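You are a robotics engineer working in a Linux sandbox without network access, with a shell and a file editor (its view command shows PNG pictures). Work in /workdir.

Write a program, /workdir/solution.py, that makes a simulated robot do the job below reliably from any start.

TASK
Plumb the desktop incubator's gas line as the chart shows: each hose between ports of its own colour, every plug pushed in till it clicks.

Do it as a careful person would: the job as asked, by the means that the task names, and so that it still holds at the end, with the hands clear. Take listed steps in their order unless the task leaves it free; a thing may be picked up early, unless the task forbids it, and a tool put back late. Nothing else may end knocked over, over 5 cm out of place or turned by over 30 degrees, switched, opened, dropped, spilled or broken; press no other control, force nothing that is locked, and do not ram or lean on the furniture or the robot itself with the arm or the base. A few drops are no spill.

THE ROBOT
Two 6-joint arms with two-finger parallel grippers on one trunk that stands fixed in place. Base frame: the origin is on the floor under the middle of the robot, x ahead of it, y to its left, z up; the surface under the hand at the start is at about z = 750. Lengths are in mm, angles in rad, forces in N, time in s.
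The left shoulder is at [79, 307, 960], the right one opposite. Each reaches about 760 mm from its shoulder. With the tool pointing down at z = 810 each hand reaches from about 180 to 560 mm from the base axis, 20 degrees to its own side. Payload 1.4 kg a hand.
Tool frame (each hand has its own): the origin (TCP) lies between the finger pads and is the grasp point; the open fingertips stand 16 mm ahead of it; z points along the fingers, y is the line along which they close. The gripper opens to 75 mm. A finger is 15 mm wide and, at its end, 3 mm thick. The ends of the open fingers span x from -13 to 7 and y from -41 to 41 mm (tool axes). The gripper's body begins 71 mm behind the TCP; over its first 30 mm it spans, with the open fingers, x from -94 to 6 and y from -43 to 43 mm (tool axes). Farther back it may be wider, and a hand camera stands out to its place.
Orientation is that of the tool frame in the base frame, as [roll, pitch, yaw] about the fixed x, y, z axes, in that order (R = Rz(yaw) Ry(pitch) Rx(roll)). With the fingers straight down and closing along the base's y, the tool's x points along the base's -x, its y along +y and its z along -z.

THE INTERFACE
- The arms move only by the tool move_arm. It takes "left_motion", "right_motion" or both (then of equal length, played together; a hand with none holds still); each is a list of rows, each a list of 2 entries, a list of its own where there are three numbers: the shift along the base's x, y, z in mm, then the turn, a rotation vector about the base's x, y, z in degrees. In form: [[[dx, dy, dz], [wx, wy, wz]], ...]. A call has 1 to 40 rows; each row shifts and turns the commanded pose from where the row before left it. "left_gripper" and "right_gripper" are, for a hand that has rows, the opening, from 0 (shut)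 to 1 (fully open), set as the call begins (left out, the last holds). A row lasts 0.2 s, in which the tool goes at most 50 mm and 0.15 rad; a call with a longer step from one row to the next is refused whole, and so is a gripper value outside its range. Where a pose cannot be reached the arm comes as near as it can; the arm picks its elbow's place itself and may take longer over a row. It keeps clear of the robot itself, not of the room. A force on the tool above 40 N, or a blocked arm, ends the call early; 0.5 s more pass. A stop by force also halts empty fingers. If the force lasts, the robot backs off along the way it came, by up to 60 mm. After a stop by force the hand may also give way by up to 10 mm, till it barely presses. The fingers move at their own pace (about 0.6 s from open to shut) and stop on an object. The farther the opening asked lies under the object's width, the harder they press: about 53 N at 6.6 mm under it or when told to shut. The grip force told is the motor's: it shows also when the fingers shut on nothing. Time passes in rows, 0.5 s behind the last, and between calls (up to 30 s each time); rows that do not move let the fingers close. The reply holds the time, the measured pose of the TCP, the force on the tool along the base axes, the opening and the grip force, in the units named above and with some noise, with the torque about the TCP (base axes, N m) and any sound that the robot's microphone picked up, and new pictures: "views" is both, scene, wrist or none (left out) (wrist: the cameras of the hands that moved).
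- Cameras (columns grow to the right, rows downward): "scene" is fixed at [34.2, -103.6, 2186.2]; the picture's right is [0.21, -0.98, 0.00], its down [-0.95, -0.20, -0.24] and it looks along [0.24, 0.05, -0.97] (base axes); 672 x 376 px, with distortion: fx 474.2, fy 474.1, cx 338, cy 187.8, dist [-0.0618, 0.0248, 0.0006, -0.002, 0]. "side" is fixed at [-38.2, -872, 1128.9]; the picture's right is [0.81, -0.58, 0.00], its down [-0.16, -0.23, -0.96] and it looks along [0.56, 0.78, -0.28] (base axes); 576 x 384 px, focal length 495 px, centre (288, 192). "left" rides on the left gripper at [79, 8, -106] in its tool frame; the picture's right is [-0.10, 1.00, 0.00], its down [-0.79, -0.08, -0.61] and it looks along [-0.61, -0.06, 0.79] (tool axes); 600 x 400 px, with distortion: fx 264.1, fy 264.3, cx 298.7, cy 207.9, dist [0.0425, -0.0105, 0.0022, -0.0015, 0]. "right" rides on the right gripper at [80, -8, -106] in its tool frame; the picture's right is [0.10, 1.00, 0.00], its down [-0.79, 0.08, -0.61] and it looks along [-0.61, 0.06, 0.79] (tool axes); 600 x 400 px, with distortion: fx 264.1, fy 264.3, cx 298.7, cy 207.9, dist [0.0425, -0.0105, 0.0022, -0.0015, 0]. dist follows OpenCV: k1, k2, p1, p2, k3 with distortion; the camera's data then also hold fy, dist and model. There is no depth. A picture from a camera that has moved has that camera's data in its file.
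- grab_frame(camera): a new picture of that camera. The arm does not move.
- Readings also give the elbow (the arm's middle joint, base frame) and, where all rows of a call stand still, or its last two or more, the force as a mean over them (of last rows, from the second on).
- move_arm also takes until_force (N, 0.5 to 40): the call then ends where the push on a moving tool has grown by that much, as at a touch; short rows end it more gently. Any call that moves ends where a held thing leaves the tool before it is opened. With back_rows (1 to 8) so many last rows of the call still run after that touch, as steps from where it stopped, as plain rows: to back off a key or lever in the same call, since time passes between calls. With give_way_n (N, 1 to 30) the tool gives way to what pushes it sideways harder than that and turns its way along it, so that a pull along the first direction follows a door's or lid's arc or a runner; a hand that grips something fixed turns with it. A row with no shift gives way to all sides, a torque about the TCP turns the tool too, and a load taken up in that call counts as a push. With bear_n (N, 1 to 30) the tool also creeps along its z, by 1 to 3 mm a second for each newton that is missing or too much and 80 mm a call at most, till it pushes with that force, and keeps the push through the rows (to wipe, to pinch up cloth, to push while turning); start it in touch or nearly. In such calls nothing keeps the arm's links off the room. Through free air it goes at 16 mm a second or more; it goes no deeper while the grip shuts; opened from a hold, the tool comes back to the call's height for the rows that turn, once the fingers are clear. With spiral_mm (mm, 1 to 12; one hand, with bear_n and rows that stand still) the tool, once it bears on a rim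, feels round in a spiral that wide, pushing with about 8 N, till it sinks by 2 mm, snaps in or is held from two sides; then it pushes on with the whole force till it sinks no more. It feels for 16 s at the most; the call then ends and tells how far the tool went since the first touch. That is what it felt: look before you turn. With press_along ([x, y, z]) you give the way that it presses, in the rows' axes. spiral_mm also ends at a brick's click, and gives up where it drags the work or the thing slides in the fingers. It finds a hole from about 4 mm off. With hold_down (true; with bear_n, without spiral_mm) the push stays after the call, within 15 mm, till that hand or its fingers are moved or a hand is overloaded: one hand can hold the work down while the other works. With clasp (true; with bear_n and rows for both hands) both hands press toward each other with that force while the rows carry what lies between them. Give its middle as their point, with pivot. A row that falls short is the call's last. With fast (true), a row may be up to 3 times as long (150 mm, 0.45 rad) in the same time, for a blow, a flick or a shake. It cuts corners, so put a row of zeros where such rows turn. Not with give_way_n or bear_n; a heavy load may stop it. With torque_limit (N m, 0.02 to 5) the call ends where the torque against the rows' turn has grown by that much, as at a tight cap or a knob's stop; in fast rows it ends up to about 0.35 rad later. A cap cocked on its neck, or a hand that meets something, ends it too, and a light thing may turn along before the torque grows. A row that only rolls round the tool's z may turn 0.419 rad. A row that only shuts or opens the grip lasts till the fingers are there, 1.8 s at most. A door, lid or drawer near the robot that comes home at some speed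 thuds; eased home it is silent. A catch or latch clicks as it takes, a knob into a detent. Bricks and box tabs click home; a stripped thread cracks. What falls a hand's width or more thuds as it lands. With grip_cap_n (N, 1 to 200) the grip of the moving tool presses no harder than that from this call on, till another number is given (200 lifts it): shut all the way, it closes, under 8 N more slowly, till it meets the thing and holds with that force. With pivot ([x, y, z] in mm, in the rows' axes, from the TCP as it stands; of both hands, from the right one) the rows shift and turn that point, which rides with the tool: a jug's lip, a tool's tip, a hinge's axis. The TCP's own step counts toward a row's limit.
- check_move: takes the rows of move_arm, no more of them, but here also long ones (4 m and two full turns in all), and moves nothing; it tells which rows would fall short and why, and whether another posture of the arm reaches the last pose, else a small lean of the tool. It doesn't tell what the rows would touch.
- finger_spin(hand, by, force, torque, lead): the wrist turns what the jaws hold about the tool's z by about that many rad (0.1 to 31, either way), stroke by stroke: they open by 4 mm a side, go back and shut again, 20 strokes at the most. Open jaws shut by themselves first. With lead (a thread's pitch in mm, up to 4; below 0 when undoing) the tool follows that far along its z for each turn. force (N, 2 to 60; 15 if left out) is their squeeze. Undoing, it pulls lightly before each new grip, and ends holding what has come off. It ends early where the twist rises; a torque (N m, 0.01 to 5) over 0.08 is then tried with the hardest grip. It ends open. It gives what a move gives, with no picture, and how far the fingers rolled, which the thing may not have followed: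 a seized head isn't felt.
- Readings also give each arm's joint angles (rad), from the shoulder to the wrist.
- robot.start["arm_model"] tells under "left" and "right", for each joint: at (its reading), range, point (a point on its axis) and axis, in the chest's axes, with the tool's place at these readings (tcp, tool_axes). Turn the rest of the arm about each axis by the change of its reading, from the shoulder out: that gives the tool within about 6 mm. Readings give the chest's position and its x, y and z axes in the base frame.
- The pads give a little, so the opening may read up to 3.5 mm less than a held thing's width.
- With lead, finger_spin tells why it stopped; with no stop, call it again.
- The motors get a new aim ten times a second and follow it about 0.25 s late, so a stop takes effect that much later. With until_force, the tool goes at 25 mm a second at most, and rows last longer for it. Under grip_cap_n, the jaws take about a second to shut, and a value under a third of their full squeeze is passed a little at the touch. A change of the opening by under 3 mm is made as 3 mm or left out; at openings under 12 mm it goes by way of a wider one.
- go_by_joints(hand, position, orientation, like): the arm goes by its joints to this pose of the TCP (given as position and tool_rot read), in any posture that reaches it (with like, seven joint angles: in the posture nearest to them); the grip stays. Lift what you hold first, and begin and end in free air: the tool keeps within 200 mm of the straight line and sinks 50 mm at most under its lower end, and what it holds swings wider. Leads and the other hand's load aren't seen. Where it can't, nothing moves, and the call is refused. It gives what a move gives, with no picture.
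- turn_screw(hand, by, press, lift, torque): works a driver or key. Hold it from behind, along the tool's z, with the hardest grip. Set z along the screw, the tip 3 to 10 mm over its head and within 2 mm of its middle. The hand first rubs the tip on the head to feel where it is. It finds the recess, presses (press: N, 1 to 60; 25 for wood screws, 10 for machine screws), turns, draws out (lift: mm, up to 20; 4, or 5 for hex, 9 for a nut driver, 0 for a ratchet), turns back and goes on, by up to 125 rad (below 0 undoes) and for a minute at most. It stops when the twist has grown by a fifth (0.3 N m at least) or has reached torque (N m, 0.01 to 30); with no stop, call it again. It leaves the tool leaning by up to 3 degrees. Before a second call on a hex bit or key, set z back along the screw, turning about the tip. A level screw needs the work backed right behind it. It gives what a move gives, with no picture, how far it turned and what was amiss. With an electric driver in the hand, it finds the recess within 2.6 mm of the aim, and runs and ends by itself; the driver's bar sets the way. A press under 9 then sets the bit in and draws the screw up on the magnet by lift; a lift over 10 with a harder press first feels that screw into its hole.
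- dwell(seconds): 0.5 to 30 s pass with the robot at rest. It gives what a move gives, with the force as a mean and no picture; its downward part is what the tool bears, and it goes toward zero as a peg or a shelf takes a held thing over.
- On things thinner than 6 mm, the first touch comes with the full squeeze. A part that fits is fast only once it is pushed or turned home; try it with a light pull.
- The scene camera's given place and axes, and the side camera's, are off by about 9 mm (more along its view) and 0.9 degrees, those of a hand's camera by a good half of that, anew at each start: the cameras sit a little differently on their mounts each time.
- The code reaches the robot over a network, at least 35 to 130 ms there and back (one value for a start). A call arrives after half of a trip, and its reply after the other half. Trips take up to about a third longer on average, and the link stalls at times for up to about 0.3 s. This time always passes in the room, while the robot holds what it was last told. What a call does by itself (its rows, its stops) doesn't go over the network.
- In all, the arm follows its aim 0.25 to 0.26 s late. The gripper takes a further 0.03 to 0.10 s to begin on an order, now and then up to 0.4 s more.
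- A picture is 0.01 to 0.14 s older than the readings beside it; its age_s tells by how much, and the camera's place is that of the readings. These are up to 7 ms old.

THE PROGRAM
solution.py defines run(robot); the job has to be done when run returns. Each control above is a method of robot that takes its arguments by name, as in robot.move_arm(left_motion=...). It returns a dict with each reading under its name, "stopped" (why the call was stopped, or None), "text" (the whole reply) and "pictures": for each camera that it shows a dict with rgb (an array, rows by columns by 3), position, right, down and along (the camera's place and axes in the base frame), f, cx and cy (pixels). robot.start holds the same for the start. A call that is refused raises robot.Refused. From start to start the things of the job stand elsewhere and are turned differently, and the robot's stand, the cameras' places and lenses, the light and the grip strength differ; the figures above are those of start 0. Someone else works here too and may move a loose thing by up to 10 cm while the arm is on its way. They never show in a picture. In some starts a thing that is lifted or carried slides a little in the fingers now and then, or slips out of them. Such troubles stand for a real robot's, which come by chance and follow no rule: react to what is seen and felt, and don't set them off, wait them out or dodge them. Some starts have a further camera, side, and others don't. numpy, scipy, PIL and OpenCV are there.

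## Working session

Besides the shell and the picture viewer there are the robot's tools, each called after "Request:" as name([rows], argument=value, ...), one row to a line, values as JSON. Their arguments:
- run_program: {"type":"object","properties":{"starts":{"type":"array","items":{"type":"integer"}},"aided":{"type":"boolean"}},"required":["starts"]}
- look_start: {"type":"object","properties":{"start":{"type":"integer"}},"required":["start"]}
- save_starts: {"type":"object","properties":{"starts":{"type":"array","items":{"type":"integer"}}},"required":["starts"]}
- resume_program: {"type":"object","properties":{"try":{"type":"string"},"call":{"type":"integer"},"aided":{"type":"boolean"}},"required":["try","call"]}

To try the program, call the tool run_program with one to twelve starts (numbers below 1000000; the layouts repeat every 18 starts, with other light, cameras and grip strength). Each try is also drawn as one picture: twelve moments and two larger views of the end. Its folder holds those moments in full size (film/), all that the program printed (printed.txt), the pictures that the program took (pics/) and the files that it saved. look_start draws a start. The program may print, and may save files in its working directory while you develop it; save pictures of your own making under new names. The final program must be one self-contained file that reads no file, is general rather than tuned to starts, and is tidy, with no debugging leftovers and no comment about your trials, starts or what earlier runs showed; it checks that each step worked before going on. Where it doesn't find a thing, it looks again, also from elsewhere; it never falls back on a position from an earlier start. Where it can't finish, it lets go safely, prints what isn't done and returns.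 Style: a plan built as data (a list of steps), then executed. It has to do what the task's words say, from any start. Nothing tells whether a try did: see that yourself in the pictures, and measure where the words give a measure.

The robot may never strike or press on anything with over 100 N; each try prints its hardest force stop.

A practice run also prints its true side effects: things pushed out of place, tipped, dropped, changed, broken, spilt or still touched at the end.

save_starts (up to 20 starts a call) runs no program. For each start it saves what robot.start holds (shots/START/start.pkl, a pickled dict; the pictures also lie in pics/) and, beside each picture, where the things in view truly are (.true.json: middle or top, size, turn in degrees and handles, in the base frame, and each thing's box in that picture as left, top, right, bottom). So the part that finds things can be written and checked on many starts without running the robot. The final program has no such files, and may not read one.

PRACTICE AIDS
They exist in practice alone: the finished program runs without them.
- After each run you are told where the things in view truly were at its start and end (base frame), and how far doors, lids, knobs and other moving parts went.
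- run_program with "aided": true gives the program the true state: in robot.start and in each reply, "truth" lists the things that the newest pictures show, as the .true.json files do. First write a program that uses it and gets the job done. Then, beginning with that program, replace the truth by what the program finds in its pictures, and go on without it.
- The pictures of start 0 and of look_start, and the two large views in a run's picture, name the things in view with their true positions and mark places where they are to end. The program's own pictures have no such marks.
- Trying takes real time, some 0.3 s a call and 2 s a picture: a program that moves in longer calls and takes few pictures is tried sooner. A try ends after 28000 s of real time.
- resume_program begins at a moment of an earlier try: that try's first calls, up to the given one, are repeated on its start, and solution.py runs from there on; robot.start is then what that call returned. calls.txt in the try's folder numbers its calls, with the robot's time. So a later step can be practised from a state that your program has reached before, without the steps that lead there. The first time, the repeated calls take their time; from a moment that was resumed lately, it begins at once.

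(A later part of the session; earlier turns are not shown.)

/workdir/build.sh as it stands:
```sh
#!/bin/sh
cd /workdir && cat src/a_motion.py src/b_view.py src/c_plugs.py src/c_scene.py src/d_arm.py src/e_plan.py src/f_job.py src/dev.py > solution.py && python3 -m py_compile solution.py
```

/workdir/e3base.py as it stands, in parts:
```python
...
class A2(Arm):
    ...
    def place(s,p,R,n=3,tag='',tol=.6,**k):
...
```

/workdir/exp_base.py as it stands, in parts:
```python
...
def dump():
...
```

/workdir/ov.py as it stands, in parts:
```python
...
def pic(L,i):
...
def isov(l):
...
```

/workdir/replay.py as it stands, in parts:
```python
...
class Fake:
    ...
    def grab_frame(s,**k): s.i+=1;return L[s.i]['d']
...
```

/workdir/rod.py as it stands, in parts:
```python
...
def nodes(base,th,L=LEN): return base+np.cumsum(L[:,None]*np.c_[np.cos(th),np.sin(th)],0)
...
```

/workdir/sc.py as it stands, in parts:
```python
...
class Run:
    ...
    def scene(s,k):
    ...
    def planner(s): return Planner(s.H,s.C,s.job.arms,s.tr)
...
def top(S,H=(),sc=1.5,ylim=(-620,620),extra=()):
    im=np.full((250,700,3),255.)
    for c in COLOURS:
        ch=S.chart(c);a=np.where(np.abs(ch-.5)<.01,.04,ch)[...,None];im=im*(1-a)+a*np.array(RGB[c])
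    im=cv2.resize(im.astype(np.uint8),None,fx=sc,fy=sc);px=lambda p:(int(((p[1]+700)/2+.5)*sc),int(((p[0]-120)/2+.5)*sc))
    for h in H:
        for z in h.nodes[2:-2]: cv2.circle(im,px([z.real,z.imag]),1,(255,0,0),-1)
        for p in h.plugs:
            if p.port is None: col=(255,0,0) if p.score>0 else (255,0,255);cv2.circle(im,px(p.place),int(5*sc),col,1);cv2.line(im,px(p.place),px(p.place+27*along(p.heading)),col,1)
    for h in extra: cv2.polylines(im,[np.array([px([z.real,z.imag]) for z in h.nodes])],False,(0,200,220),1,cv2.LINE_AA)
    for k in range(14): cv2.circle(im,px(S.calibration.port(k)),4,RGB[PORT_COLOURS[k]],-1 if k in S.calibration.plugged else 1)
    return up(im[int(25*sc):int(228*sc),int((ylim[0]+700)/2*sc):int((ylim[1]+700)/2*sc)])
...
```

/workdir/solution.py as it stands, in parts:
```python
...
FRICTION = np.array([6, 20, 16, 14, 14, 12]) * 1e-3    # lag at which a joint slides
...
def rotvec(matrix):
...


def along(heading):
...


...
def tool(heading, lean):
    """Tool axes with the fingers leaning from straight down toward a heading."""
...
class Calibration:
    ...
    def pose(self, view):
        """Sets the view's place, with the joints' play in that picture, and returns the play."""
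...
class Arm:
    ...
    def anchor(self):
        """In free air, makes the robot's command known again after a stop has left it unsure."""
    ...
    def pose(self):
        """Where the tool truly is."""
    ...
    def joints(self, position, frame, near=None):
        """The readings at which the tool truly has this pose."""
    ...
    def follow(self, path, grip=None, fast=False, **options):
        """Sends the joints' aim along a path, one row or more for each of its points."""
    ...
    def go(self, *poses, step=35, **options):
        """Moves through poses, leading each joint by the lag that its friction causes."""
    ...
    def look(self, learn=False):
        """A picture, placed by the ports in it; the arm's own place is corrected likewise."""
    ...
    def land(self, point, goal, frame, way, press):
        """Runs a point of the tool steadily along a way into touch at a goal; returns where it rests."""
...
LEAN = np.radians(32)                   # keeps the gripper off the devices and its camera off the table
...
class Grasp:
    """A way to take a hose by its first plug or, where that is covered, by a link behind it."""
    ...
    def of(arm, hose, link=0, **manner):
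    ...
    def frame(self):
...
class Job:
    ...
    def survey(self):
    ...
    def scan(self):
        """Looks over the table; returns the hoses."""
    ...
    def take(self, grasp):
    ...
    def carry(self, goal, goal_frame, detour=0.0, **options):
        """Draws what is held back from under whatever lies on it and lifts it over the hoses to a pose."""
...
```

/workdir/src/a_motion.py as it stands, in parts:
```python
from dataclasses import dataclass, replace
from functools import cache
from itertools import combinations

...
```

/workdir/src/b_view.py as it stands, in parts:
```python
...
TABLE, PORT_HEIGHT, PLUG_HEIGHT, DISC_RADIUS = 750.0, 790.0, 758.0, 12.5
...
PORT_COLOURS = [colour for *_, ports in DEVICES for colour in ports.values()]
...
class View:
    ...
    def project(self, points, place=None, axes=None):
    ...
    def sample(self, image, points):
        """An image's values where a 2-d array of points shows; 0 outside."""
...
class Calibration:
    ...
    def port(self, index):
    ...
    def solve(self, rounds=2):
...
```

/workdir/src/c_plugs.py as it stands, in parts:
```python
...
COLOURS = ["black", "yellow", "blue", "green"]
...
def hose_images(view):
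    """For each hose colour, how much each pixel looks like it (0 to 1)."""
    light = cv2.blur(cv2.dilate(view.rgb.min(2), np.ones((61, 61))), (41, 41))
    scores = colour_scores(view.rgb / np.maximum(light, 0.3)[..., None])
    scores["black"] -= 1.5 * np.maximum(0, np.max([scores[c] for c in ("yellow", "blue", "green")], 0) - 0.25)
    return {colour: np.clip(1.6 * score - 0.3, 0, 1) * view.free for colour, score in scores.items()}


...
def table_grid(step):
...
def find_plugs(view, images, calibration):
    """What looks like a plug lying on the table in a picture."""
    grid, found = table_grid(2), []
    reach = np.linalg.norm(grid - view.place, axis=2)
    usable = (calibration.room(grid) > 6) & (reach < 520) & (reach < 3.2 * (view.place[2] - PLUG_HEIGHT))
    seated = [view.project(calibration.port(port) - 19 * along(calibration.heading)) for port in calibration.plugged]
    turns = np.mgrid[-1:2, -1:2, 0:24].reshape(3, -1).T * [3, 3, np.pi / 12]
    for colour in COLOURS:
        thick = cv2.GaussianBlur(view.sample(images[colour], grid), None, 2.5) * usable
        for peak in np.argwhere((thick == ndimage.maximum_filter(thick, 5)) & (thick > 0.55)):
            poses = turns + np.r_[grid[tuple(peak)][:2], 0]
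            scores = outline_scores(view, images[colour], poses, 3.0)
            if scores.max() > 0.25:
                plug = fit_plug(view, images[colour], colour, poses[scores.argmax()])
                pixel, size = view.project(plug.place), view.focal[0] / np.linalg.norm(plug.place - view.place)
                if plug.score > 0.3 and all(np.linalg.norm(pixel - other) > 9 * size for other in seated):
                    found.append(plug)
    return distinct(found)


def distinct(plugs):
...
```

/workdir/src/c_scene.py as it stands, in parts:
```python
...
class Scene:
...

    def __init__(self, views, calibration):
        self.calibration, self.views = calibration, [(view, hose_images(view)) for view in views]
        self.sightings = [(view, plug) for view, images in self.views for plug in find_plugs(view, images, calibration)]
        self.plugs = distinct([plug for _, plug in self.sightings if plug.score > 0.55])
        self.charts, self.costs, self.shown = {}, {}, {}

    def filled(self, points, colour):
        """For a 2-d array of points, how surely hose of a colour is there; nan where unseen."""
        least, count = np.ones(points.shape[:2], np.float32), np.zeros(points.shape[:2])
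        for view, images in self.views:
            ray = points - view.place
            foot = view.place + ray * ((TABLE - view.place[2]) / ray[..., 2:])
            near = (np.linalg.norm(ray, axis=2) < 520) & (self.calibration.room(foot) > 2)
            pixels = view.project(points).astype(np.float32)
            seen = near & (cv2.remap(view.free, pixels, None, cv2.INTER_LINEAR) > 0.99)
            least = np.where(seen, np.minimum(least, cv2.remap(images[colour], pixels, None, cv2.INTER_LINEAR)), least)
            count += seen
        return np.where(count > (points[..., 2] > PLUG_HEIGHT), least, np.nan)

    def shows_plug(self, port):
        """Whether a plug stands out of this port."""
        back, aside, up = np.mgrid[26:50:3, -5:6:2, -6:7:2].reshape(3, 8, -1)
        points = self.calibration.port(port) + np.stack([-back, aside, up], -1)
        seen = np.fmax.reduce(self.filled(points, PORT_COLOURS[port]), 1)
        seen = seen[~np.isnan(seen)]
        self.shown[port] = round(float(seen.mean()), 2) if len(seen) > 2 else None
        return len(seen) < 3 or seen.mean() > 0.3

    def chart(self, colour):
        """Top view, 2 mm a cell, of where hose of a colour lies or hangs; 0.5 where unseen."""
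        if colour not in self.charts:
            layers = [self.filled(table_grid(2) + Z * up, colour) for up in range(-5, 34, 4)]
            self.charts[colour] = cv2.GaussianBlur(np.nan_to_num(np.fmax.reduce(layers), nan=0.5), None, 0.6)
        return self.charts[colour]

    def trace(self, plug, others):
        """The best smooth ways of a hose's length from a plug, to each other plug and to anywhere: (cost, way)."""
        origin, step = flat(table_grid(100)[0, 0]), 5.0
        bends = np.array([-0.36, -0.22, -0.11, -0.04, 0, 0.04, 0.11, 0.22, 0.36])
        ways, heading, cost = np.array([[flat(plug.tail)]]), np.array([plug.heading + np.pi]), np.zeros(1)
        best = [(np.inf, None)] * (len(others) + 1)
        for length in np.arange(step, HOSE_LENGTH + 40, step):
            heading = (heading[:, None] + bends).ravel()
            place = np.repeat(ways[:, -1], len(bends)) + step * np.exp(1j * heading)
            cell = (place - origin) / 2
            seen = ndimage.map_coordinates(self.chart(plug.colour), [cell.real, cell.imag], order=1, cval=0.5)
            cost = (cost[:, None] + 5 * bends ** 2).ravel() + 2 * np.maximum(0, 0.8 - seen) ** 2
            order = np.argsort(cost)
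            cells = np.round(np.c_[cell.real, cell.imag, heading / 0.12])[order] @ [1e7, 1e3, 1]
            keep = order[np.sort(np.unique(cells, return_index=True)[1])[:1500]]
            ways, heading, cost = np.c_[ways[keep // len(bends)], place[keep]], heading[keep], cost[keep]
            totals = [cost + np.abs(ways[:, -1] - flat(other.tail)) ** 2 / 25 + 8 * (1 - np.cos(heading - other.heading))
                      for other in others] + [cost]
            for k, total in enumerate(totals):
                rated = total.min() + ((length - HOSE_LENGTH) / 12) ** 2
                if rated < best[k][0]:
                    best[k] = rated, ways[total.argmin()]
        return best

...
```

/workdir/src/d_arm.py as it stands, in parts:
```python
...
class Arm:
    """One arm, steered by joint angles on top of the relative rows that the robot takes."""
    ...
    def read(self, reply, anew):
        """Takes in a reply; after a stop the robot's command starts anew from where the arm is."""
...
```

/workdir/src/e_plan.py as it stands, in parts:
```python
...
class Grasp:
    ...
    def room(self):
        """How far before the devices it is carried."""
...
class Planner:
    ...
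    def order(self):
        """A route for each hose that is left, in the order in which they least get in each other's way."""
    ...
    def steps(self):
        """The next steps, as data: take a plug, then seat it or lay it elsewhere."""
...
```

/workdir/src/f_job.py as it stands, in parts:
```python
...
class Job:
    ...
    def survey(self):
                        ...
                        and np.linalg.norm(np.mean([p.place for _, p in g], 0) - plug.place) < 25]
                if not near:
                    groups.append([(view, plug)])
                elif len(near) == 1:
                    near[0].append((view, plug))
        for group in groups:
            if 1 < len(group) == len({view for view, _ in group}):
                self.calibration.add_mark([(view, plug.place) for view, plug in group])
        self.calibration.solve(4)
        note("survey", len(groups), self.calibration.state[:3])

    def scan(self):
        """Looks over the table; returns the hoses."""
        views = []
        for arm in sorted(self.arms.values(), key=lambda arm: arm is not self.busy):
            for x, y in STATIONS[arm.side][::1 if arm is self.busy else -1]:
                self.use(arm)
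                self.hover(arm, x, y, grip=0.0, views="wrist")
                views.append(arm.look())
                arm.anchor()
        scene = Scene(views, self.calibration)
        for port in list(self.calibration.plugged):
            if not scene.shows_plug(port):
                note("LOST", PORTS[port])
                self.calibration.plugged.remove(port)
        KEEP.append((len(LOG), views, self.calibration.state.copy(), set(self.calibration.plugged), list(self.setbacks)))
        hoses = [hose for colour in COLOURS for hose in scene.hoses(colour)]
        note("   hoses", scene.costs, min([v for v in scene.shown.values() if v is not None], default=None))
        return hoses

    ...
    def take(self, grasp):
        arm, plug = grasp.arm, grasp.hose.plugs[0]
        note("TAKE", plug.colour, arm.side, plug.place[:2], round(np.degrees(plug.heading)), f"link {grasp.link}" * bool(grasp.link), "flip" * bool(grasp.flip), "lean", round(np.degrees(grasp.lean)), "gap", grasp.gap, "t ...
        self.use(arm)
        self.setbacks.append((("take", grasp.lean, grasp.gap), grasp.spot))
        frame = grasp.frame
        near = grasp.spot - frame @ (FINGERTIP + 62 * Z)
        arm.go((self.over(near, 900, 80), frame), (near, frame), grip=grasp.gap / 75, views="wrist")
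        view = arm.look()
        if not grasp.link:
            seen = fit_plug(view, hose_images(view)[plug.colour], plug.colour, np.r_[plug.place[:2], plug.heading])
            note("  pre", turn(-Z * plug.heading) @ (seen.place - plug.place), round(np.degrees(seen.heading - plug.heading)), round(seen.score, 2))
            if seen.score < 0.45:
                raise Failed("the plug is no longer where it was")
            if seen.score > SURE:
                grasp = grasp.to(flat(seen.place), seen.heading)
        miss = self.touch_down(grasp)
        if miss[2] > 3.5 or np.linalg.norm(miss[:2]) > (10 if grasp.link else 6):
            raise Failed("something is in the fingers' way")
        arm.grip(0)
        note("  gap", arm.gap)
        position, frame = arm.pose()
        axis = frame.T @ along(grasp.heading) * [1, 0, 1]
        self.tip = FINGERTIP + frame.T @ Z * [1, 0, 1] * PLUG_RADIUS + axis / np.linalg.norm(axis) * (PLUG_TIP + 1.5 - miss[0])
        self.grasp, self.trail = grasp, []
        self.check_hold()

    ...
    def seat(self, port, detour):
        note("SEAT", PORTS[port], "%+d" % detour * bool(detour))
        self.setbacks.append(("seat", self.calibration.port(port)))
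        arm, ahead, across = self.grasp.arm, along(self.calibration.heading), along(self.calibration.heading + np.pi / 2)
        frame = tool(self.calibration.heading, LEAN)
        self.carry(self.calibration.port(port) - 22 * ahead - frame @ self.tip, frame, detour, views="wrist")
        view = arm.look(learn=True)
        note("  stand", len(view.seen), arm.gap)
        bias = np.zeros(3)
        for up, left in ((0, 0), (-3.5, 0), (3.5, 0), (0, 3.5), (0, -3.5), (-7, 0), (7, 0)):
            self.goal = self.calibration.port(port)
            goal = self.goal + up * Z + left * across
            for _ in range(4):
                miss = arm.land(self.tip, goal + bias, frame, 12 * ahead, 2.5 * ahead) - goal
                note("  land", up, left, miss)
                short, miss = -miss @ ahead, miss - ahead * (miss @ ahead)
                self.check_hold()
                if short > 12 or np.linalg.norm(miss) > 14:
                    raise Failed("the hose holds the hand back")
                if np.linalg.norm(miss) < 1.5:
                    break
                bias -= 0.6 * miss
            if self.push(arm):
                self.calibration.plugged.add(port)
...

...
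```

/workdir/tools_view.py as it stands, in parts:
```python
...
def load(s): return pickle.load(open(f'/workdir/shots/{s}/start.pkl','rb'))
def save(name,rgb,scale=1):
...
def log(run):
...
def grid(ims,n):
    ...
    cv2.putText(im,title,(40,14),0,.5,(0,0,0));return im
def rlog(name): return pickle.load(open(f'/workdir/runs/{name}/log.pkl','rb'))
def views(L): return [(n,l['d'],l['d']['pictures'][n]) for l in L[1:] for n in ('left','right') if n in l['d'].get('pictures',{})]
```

```bash
cd /workdir; awk -F'[][]' '$2>=254 && $2<=270' runs/017_start1/notes.txt | cut -c1-130 | head -24; python3 - <<'E'
from tools_view import *
from ov import pic
L=rlog('017_start1')
I=[i for i,l in enumerate(L) if l['d'].get('pictures') and 200<i<262 and l['d']['right_position'][2]<900];print(I)
save('tmp/a.png',grid([pic(L,i) for i in I],3))
E
ls runs/017_start1/pics | head -4; ls runs/017_start1/pics | wc -l; cat runs/017_start1/pics/001*.json | head -c 600; tail -2 runs/017_start*/calls.txt | cut -c1-100 | grep -v '^$' | head -12
```

```text
[254]    hoses {'black': [4, 17], 'yellow': [4], 'blue': [15, 5], 'green': [11, 12]} 0.97
[254]    order 12:0.0 6:1.0 2+50:1.8
[254]    costs [('seat', 0.0)]
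[254] TAKE blue right [ 410.  -310.2] -54   lean 32 gap 31.0 t 873.1
[256]   pre [1.2 2.5 0. ] -2 0.98
[257]   down [-1.4 -1.5 -0.1]
[258]   gap 15.1
[258] SEAT incubator A 
[259]   stand 4 15.1
[260]   land 0 0 [ 2.8 -0.1  1.8]
[261]   land 0 0 [5.2 0.  1.7]
[262]   land 0 0 [ 5.1 -0.   1.6]
[263]   land 0 0 [ 3.   0.2 -1.6]
[264]   push 28 None True [ 8.8 -0.2  3.3]
[265]   push 34 None True [ 9.7 -0.   5.3]
[266]   land -3.5 0 [ 7.8 -0.   5.4]
[267]   land -3.5 0 [7.6 0.1 5.2]
[268]   land -3.5 0 [ 7.6 -0.1  4.8]
[269]   land -3.5 0 [ 7.5 -0.3  4.4]
[270]   push 28 None True [8.2 0.2 3.6]
[204, 221, 224, 239, 256, 259]
000_left.json
000_left.png
000_right.json
000_right.png
524cat: 'runs/017_start1/pics/001*.json': No such file or directory
tail: option used in invalid context -- 2
```

View /workdir/tmp/a.png

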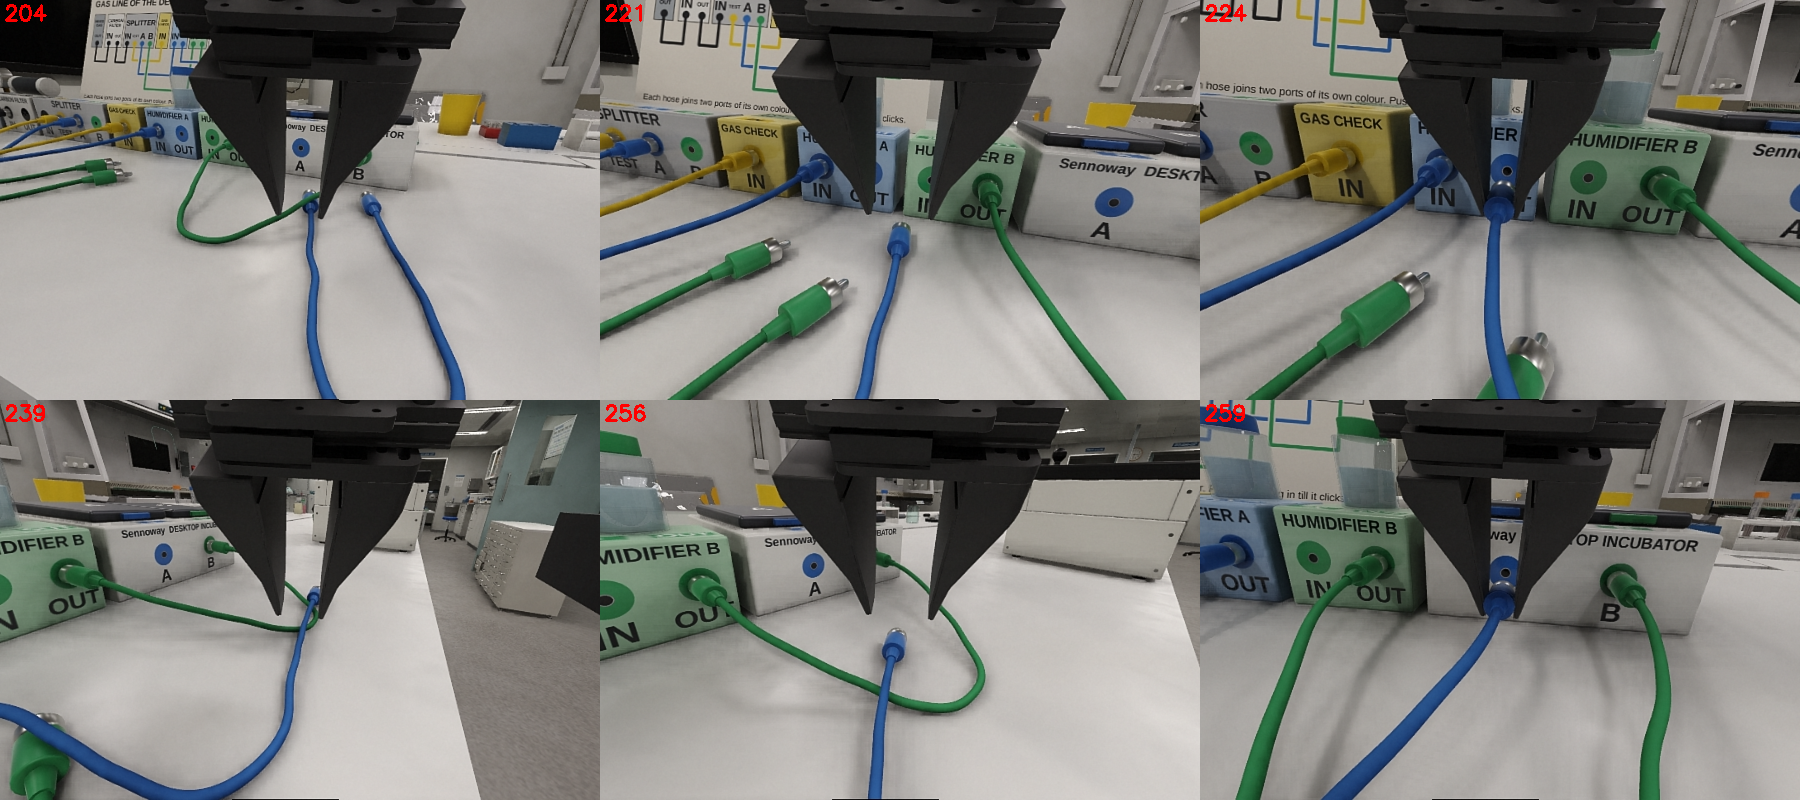

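```bash
cd /workdir; grep -E "push|SEAT|land" runs/017_start1/notes.txt | awk '{printf "%s | ", $0} /push.*snap/{print ""}' | sed -E 's/ +/ /g; s/\[[0-9]+\] //g; s/a snap[^TF]*/SNAP /; s/land 0 0/l/g' | cut -c1-260 | head -9; python3 - <<'E'
from tools_view import *
L=rlog('017_start1')
for i in list(range(260,267))+[226]+list(range(320,327)):
    d=L[i]['d'];print(i,d['t'],d['right_position'],np.round(d['right_tool_rot'],2),d['right_ft_force'],d['right_finger_gap'],(d.get('stopped') or '')[:90],d.get('heard'))
print([(i,l['d']['heard']) for i,l in enumerate(L) if l['d'].get('heard')])
E
```

```text
SEAT filter IN | l [-2.3 1.2 -2.2] | l [-1.4 -0.1 1.4] | push 22 None False [1.2 0.3 1.6] | push 28 snap False [6.2 1. 1.7] | 
SEAT gas OUT | l [ 0.4 -0.3 1.3] | push 28 snap False [7.5 1.6 2.1] | 
SEAT humidifier B OUT | l [ 1.8 -0.2 0.8] | push 28 snap False [ 9.6 -0.1 1.3] | 
SEAT incubator B | l [1. 1.1 0.9] | push 28 None False [7.4 0.3 1.1] | push 34 snap True [10.4 1.3 3.3] | 
SEAT splitter A +100 | l [0.8 0.7 1.2] | push 28 None False [ 5.2 -0.4 1.3] | push 34 snap True [10.3 1.3 3.4] | 
SEAT humidifier A IN | l [-2.4 -1.6 0.8] | l [-3.2 -1.5 -2.3] | l [-2. -0.9 0.8] | push 28 snap False [4.8 1.3 1.5] | 
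SEAT gas check IN | l [1.2 1.9 2.3] | l [ 0.4 -0.6 0.3] | push 28 None False [-0.1 -0.6 0.7] | push 34 snap True [10.5 2.5 3.7] | 
SEAT splitter TEST | l [-1.2 -1.7 -0.7] | l [-0.5 0.7 1.1] | push 28 None False [ 3.7 -0.9 1.3] | push 34 snap True [10.1 1.2 3.7] | 
SEAT humidifier A OUT | l [ 1.3 -0.2 1. ] | push 28 snap False [8.9 0.3 1.5] | 
260 923.9 [519.0, -321.7, 806.5] [3.09 0.62 3.08] [-5.1, 0.6, 0.9] 15.1  None
261 927.3 [521.4, -321.4, 806.3] [3.1  0.62 3.08] [-4.9, -0.3, 2.3] 15.1  None
262 930.7 [521.3, -321.6, 806.2] [3.1  0.62 3.08] [-6.3, 0.4, 2.6] 15.1  None
263 934.1 [519.2, -321.5, 803.1] [3.09 0.62 3.09] [-5.5, -0.4, -0.2] 15.1  None
264 936.4 [524.8, -321.9, 807.5] [3.09 0.64 3.08] [-0.2, 0.4, 0.2] 14.8 stopped in row 8 (right hand): the arm was blocked; the commanded pose is now the measured None
265 938.7 [525.3, -321.7, 808.9] [3.09 0.67 3.09] [0.2, -0.2, -7.2] 14.8 stopped in row 8 (right hand): the arm was blocked; the commanded pose is now the measured None
266 942.1 [524.1, -321.6, 806.7] [3.09 0.61 3.08] [-8.4, 0.0, 2.3] 14.8  None
226 785.0 [524.9, -116.4, 806.2] [3.06 0.61 3.05] [-0.4, -0.3, -1.8] 14.2  snap
320 1106.5 [491.0, -319.7, 803.5] [3.09 0.6  3.08] [-3.8, -0.9, 0.6] 14.8  None
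321 1110.1 [519.6, -321.6, 806.7] [3.1  0.62 3.08] [-5.3, 0.5, 0.7] 14.8  None
322 1143.3 [519.8, -321.5, 806.5] [3.1  0.62 3.08] [-4.5, -0.9, 1.6] 14.8  None
323 1146.8 [521.5, -321.5, 806.5] [3.1  0.62 3.08] [-7.3, -0.7, 1.2] 14.8  None
324 1150.2 [518.9, -321.4, 802.5] [3.09 0.62 3.08] [-5.6, -0.6, -1.3] 14.8  None
325 1152.5 [519.8, -321.4, 803.6] [3.09 0.62 3.08] [0.2, -0.8, -1.7] 14.8 stopped in row 8 (right hand): the arm was blocked; the commanded pose is now the measured None
326 1154.8 [523.1, -321.3, 810.0] [3.1  0.66 3.08] [1.8, 0.0, -2.8] 14.8 stopped in row 8 (right hand): the arm was blocked; the commanded pose is now the measured None
[(32, 'snap'), (51, 'snap'), (69, 'snap'), (89, 'snap'), (110, 'snap'), (148, 'snap'), (168, 'snap'), (190, 'snap'), (226, 'snap')]
```

```bash
cd /workdir; ls runs/017_start1/pics | sed -n '5,12p;515,524p' | tr '\n' ' '; python3 - <<'E'
s=open('src/c_scene.py').read()
a=s.index("    def __init__(self, views, calibration):");b=s.index("    def trace(")
s=s[:a]+'''    def __init__(self, views, calibration):
        self.calibration, self.views = calibration, [(view, hose_images(view)) for view in views]
        self.sightings = [(view, plug) for view, images in self.views for plug in find_plugs(view, images, calibration)]
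        self.plugs = distinct([plug for _, plug in self.sightings if plug.score > 0.55])
        self.costs, self.shown = {}, {}

    def filled(self, points):
        """For a 2-d array of points, how surely hose of each colour is there; nan where unseen."""
        least, count = np.ones((*points.shape[:2], len(COLOURS)), np.float32), np.zeros(points.shape[:2])
        for view, images in self.views:
            ray = points - view.place.astype(np.float32)
            foot = view.place[:2] + ray[..., :2] * ((TABLE - view.place[2]) / ray[..., 2:])
            near = (np.einsum("...i,...i", ray, ray) < 520 ** 2) & (self.calibration.room(foot) > 2)
            if near.any():
                box = ndimage.find_objects(near.astype(np.int8))[0]
                pixels = view.project(points[box]).astype(np.float32)
                seen = near[box] & (cv2.remap(view.free, pixels, None, cv2.INTER_LINEAR) > 0.99)
                np.minimum(least[box], cv2.remap(images, pixels, None, cv2.INTER_LINEAR), out=least[box], where=seen[..., None])
                count[box] += seen
        return np.where((count > (points[..., 2] > PLUG_HEIGHT))[..., None], least, np.nan)

    def shows_plug(self, port):
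        """Whether a plug stands out of this port, or the pictures cannot tell."""
        back, aside, up = np.mgrid[26:50:3, -5:6:2, -6:7:2].reshape(3, 8, -1)
        points = self.calibration.port(port) + np.stack([-back, aside, up], -1)
        seen = np.fmax.reduce(self.filled(points)[..., COLOURS.index(PORT_COLOURS[port])], 1)
        seen = seen[~np.isnan(seen)]
        self.shown[port] = round(float(seen.mean()), 2) if len(seen) > 2 else None
        return len(seen) < 3 or seen.mean() > 0.3

    @cached_property
    def charts(self):
        """For each colour a top view, 2 mm a cell, of where hose lies or hangs; 0.5 where unseen."""
        layers = reduce(np.fmax, (self.filled((table_grid(2) + Z * up).astype(np.float32)) for up in range(-5, 34, 4)))
        return dict(zip(COLOURS, cv2.split(cv2.GaussianBlur(np.nan_to_num(layers, nan=0.5), None, 0.6))))

'''+s[b:]
s=s.replace("self.chart(plug.colour)","self.charts[plug.colour]")
s=s.replace('''            order = np.argsort(cost)
            cells = np.round(np.c_[cell.real, cell.imag, heading / 0.12])[order] @ [1e7, 1e3, 1]
            keep = order[np.sort(np.unique(cells, return_index=True)[1])[:1500]]''','''            order = np.argsort(cost)
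            cells = np.round(np.c_[cell.real, cell.imag, heading / 0.12][order]) @ [1e7, 1e3, 1]
            keep = order[np.sort(np.unique(cells, return_index=True)[1])[:1000]]''')
open('src/c_scene.py','w').write(s)
s=open('src/a_motion.py').read().replace("import cache\n","import cache, cached_property, reduce\n").replace("from dataclasses","from copy import copy\nfrom dataclasses");open('src/a_motion.py','w').write(s)
s=open('src/c_plugs.py').read()
s=s.replace('''    """For each hose colour, how much each pixel looks like it (0 to 1)."""''','''    """How much each pixel looks like hose (0 to 1), with a channel for each colour."""''')
s=s.replace("    return {colour: np.clip(1.6 * score - 0.3, 0, 1) * view.free for colour, score in scores.items()}","    return cv2.merge([np.clip(1.6 * scores[colour] - 0.3, 0, 1) * view.free for colour in COLOURS])")
s=s.replace('''    for colour in COLOURS:
        thick = cv2.GaussianBlur(view.sample(images[colour], grid), None, 2.5) * usable
''','''    for colour, image, above in zip(COLOURS, cv2.split(images), cv2.split(view.sample(images, grid))):
        thick = cv2.GaussianBlur(above, None, 2.5) * usable
''').replace("images[colour]","image")
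open('src/c_plugs.py','w').write(s)
s=open('src/f_job.py').read()
s=s.replace("hose_images(view)[plug.colour]","cv2.split(hose_images(view))[COLOURS.index(plug.colour)]")
s=s.replace("KEEP.append((len(LOG), views, ","KEEP.append((len(LOG), [(v.index, v.side, v.place, v.axes) for v in views], ")
s=s.replace("""        self.calibration.solve(4)
""","""        self.calibration.solve(4)
        for view in views:
            view.rgb = view.free = None
""").replace("""        note("  stand", len(view.seen), arm.gap)
""","""        view.rgb = view.free = None
        note("  stand", len(view.seen), arm.gap)
""")
open('src/f_job.py','w').write(s)
s=open('src/a_motion.py').read().replace("from copy import copy\n","");open('src/a_motion.py','w').write(s)
s=open('sc.py').read().replace("S.chart(c)","S.charts[c]");open('sc.py','w').write(s)
E
cat > src/dev.py <<'E'


# ---- development only
import pickle as _pickle, traceback as _tb, time as _time, resource as _res, os as _os
cv2.setNumThreads(1)
np.set_printoptions(precision=1, suppress=True, linewidth=170)
LOG, NOTES, KEEP = [], [], []
def note(*a):
    NOTES.append(f"[{len(LOG)-1}] " + " ".join(str(x) for x in a))
_view = Arm.view
def _indexed(self):
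    v = _view(self); v.index = len(LOG) - 1; return v
Arm.view = _indexed
def _slim(d):
    return {**d, 'pictures': {n: {k: v for k, v in p.items() if k != 'rgb'} for n, p in (d.get('pictures') or {}).items()}}
class _Spy:
    def __init__(s, r): s._r = r; s.start = r.start; s.Refused = r.Refused; LOG.append(dict(call='start', d=_slim(r.start)))
    def __getattr__(s, n):
        def f(**k):
            d = getattr(s._r, n)(**k); LOG.append(dict(call=n, k=k, d=_slim(d)))
            if d.get('stopped') and not k.get('fast'): note('STOP', d['stopped'][:90])
            if 'out of reach' in d.get('text', ''): note('SHORT', d['text'][d['text'].index('out of reach') + 48:][:70])
            return d
        return f
_run = run
def run(robot):
    t0 = _time.time()
    try: _run(_Spy(robot))
    except Exception: print(_tb.format_exc()[-700:])
    finally:
        open('notes.txt', 'w').write("\n".join(NOTES) + "\n")
        _pickle.dump(LOG, open('log.pkl', 'wb'))
        _pickle.dump(KEEP, open('keep.pkl', 'wb'))
        print('real', round(_time.time() - t0), 'cpu', round(_time.process_time()), 'MB', _res.getrusage(0).ru_maxrss // 1024)
E
./build.sh; cat > t8.py <<'E'
exec(open('sc.py').read().split("if __name__")[0])
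import cProfile,pstats
R=Run('017_start1');cProfile.run('S=R.scene(6);R.planner().steps()','tmp/p');print(S.costs);pstats.Stats('tmp/p').sort_stats('cumtime').print_stats(14)
E
python3 t8.py | tail -24 | cut -c1-130; grep -n "" runs/017_start1/calls.txt | sed -n '3,5p;226p' | cut -c1-120
```

```text
000_scene.json 000_scene.png 000_side.json 000_side.png 004_left.json 004_left.png 005_left.json 005_left.png 665_left.json 665_left.png 666_left.json 666_left.png 667_left.json 667_left.png 668_left.json 668_left.png 670_right.json 670_right.png Sun Jan  3 02:51:23 2027    tmp/p

         1459924 function calls (1459885 primitive calls) in 5.037 seconds

   Ordered by: cumulative time
   List reduced from 383 to 14 due to restriction <14>

   ncalls  tottime  percall  cumtime  percall filename:lineno(function)
        1    0.000    0.000    5.037    5.037 {built-in method builtins.exec}
        1    0.000    0.000    5.037    5.037 <string>:1(<module>)
        1    0.000    0.000    3.902    3.902 <string>:13(scene)
        4    0.001    0.000    2.930    0.732 <string>:708(hoses)
       17    0.632    0.037    2.896    0.170 <string>:684(trace)
        1    0.000    0.000    1.135    1.135 <string>:1126(steps)
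        1    0.004    0.004    1.127    1.127 <string>:1047(order)
        1    0.000    0.000    0.994    0.994 <string>:678(charts)
        1    0.003    0.003    0.991    0.991 {built-in method _functools.reduce}
       11    0.010    0.001    0.988    0.090 <string>:681(<genexpr>)
       10    0.439    0.044    0.961    0.096 <string>:654(filled)
        5    0.001    0.000    0.934    0.187 <string>:1030(routes)
        1    0.003    0.003    0.933    0.933 <string>:648(__init__)


3:3 7.5 s move_arm
4:4 9.3 s move_arm
5:5 11.2 s move_arm
226:226 785.0 s move_arm
```

```bash
cd /workdir; python3 - <<'E'
s=open('tools_view.py').read()
s=s.replace("def rlog(name): return pickle.load(open(f'/workdir/runs/{name}/log.pkl','rb'))",'''class Pic(dict):
    def __missing__(s,k):
        if k=='rgb': return cv2.cvtColor(cv2.imread(s['file']),cv2.COLOR_BGR2RGB)
        raise KeyError(k)
def rlog(name):
    import glob
    L=pickle.load(open(f'/workdir/runs/{name}/log.pkl','rb'))
    F={n:sorted(glob.glob(f'/workdir/runs/{name}/pics/*_{n}.png'),key=lambda f:int(f.split('/')[-1].split('_')[0])) for n in ('left','right','scene','side')}
    for l in L:
        P=l['d'].get('pictures') or {}
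        for n in P:
            f=F[n].pop(0) if F[n] else None
            if 'rgb' not in P[n]: P[n]=Pic(P[n],file=f)
            elif CHECK: CHECK.append(np.abs(P[n]['rgb'].astype(int)-Pic(file=f)['rgb']).max())
    return L
CHECK=[]''')
open('tools_view.py','w').write(s)
E
python3 -c "
from tools_view import *
CHECK.append(0);L=rlog('017_start1');print(len(CHECK),max(CHECK))"
cat > e13.py <<'E'

def held(d, goal):
    t = d.get('truth') or []
    t = t if isinstance(t, list) else t.get('things', [])
    P = [p for p in t if 'plug' in p['name'] and np.linalg.norm(np.array(p['centre']) - goal) < 60 and p['centre'][2] > 775]
    return [(p['centre'], p.get('yaw'), p.get('tilt')) for p in P]

def _run(robot):
    job = Job(robot); job.survey(); C = job.calibration
    H = job.scan(); hose = min((h for h in H if h.plugs[0].colour == 'blue'), key=lambda h: h.nodes.imag.mean())
    arm = job.arms['right']; job.take(Grasp.of(arm, hose)); port = 12
    ahead = along(C.heading); frame = tool(C.heading, LEAN); goal = C.port(port)
    job.carry(goal - 22 * ahead - frame @ job.tip, frame, views='wrist'); arm.look(learn=True); goal = C.port(port); note('goal', goal, job.tip)
    def where():
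        p, f = arm.pose(); return p + f @ job.tip - goal, round(np.degrees(rotvec(f @ frame.T))[1], 1)
    for name, lagk, down, wrist, hold in (('old', 0, 0, 1, 2), ('lag', 1, 0, 1, 2), ('lag wrist.85', 1, 0, .85, 2), ('lag down', 1, .15, 1, 2), ('lag wrist.7', 1, 0, .7, 2), ('lag hold4', 1, 0, .85, 4)):
        bias = np.zeros(3)
        for _ in range(3):
            miss = arm.land(job.tip, goal + bias, frame, 12 * ahead, 2.5 * ahead) - goal
            miss[0] = 0
            if np.linalg.norm(miss) < 1.5: break
            bias -= .6 * miss
        note(name, 'landed', where(), held(robot.grab_frame(camera='right'), goal))
        p, f = arm.pose(); q0 = arm.joints(p, frame); q = arm.joints(p + 6 * ahead, frame)
        spring = arm.spring(q, job.tip, ahead - down * Z) * [1, 1, 1, wrist, wrist, wrist]; lag = lagk * FRICTION * np.clip((q - q0) / .004, -1, 1)
        snapped = False
        for peak in (18, 22, 26, 30, 34, 38):
            d = arm.follow([q + lag * (F > 0) + F * spring for F in (4, 8, 12, 16) + (peak,) * hold + (12, 2, 0)], fast=True, views='wrist')
            note('   ', peak, d.get('heard'), (d['stopped'] or '')[:60][-30:], where(), held(d, goal), arm.gap)
            if 'snap' in str(d.get('heard')): snapped = True; break
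        p, f = arm.pose(); q = arm.joints(p - 10 * ahead, frame); spring = arm.spring(q, job.tip, -ahead)
        for peak in (6, 14, 22, 30):
            d = arm.follow([q + F * spring for F in (2, 4, peak, peak, 0, 0)], fast=True)
            if where()[0][0] < -3: break
        note('   pulled', peak, where(), arm.gap)
        arm.go((goal - 22 * ahead - frame @ job.tip, frame)); arm.anchor()
E
./build.sh; cat e13.py >> solution.py; python3 -m py_compile solution.py && echo ok
```

```text
263 0
ok
```

Request:
run_program(starts=[1,5], aided=true)

```text
start 1: the program ran to its end; ended at 225 s after 103 calls; force stops 3, the hardest at 43 N; side effects: gashose blue2 a is still touched; picture: runs/018_start1/film.png
truly, at the start (base frame, mm): black gas hose middle [356.0, 394.0, 753.0]; black hose plug middle [470.0, 375.0, 758.0], turned -115.0 degrees; black hose plug middle [445.0, 320.0, 758.0], turned -115.0 degrees; black gas hose middle [298.0, 77.0, 756.0]; black hose plug middle [375.0, 157.0, 758.0], turned -61.0 degrees; black hose plug middle [406.0, 120.0, 759.0], turned -52.0 degrees; yellow gas hose middle [332.0, 223.0, 753.0]; yellow hose plug middle [444.0, 262.0, 758.0], turned -85.0 degrees; yellow hose plug middle [449.0, 202.0, 758.0], turned -85.0 degrees; blue gas hose middle [312.0, 45.0, 755.0]; blue hose plug middle [432.0, 39.0, 758.0], turned -110.0 degrees; blue hose plug middle [404.0, -39.0, 758.0], turned -120.0 degrees; green gas hose middle [332.0, -58.0, 753.0]; green hose plug middle [446.0, -80.0, 758.0], turned -116.0 degrees; green hose plug middle [420.0, -134.0, 758.0], turned -116.0 degrees; blue gas hose middle [361.0, -438.0, 753.0]
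truly, at the end (base frame, mm): black gas hose middle [356.0, 394.0, 753.0]; black hose plug middle [470.0, 375.0, 758.0], turned -115.0 degrees; black hose plug middle [445.0, 320.0, 758.0], turned -115.0 degrees; black gas hose middle [298.0, 77.0, 756.0]; black hose plug middle [375.0, 157.0, 758.0], turned -61.0 degrees; black hose plug middle [406.0, 120.0, 759.0], turned -52.0 degrees; yellow gas hose middle [332.0, 223.0, 753.0]; yellow hose plug middle [444.0, 262.0, 758.0], turned -85.0 degrees; yellow hose plug middle [449.0, 202.0, 758.0], turned -85.0 degrees; blue gas hose middle [312.0, 45.0, 755.0]; blue hose plug middle [432.0, 39.0, 758.0], turned -110.0 degrees; blue hose plug middle [404.0, -39.0, 758.0], turned -120.0 degrees; green gas hose middle [332.0, -58.0, 753.0]; green hose plug middle [446.0, -80.0, 758.0], turned -116.0 degrees; green hose plug middle [420.0, -134.0, 758.0], turned -116.0 degrees; blue gas hose middle [406.0, -355.0, 754.0]
real 390 cpu 9 MB 216

start 5: the program ran to its end; ended at 210 s after 97 calls; force stops 1, the hardest at 40 N; side effects: gashose blue2 a is still touched; picture: runs/018_start5/film.png
truly, at the start (base frame, mm): black gas hose middle [282.0, 414.0, 753.0]; black hose plug middle [397.0, 409.0, 758.0], turned -108.0 degrees; black hose plug middle [379.0, 351.0, 758.0], turned -108.0 degrees; black gas hose middle [359.0, 91.0, 753.0]; black hose plug middle [440.0, 173.0, 758.0], turned -60.0 degrees; black hose plug middle [470.0, 121.0, 758.0], turned -60.0 degrees; yellow gas hose middle [341.0, 305.0, 753.0]; yellow hose plug middle [459.0, 292.0, 758.0], turned -111.0 degrees; yellow hose plug middle [438.0, 236.0, 758.0], turned -111.0 degrees; blue gas hose middle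 [364.0, -64.0, 756.0]; blue hose plug middle [416.0, 37.0, 758.0], turned -46.0 degrees; blue hose plug middle [466.0, 5.0, 758.0], turned -43.0 degrees; green gas hose middle [377.0, -95.0, 755.0]; green hose plug middle [493.0, -78.0, 759.0], turned -94.0 degrees; green hose plug middle [483.0, -109.0, 758.0], turned -80.0 degrees; blue gas hose middle [407.0, -404.0, 753.0]
truly, at the end (base frame, mm): black gas hose middle [282.0, 414.0, 753.0]; black hose plug middle [397.0, 409.0, 758.0], turned -108.0 degrees; black hose plug middle [379.0, 351.0, 758.0], turned -108.0 degrees; black gas hose middle [359.0, 91.0, 753.0]; black hose plug middle [440.0, 173.0, 758.0], turned -60.0 degrees; black hose plug middle [470.0, 121.0, 758.0], turned -60.0 degrees; yellow gas hose middle [341.0, 305.0, 753.0]; yellow hose plug middle [459.0, 292.0, 758.0], turned -111.0 degrees; yellow hose plug middle [438.0, 236.0, 758.0], turned -111.0 degrees; blue gas hose middle [364.0, -64.0, 756.0]; blue hose plug middle [416.0, 37.0, 758.0], turned -46.0 degrees; blue hose plug middle [466.0, 5.0, 758.0], turned -43.0 degrees; green gas hose middle [377.0, -95.0, 755.0]; green hose plug middle [493.0, -78.0, 759.0], turned -94.0 degrees; green hose plug middle [483.0, -109.0, 758.0], turned -80.0 degrees; blue gas hose middle [401.0, -358.0, 754.0]
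real 378 cpu 9 MB 216
```

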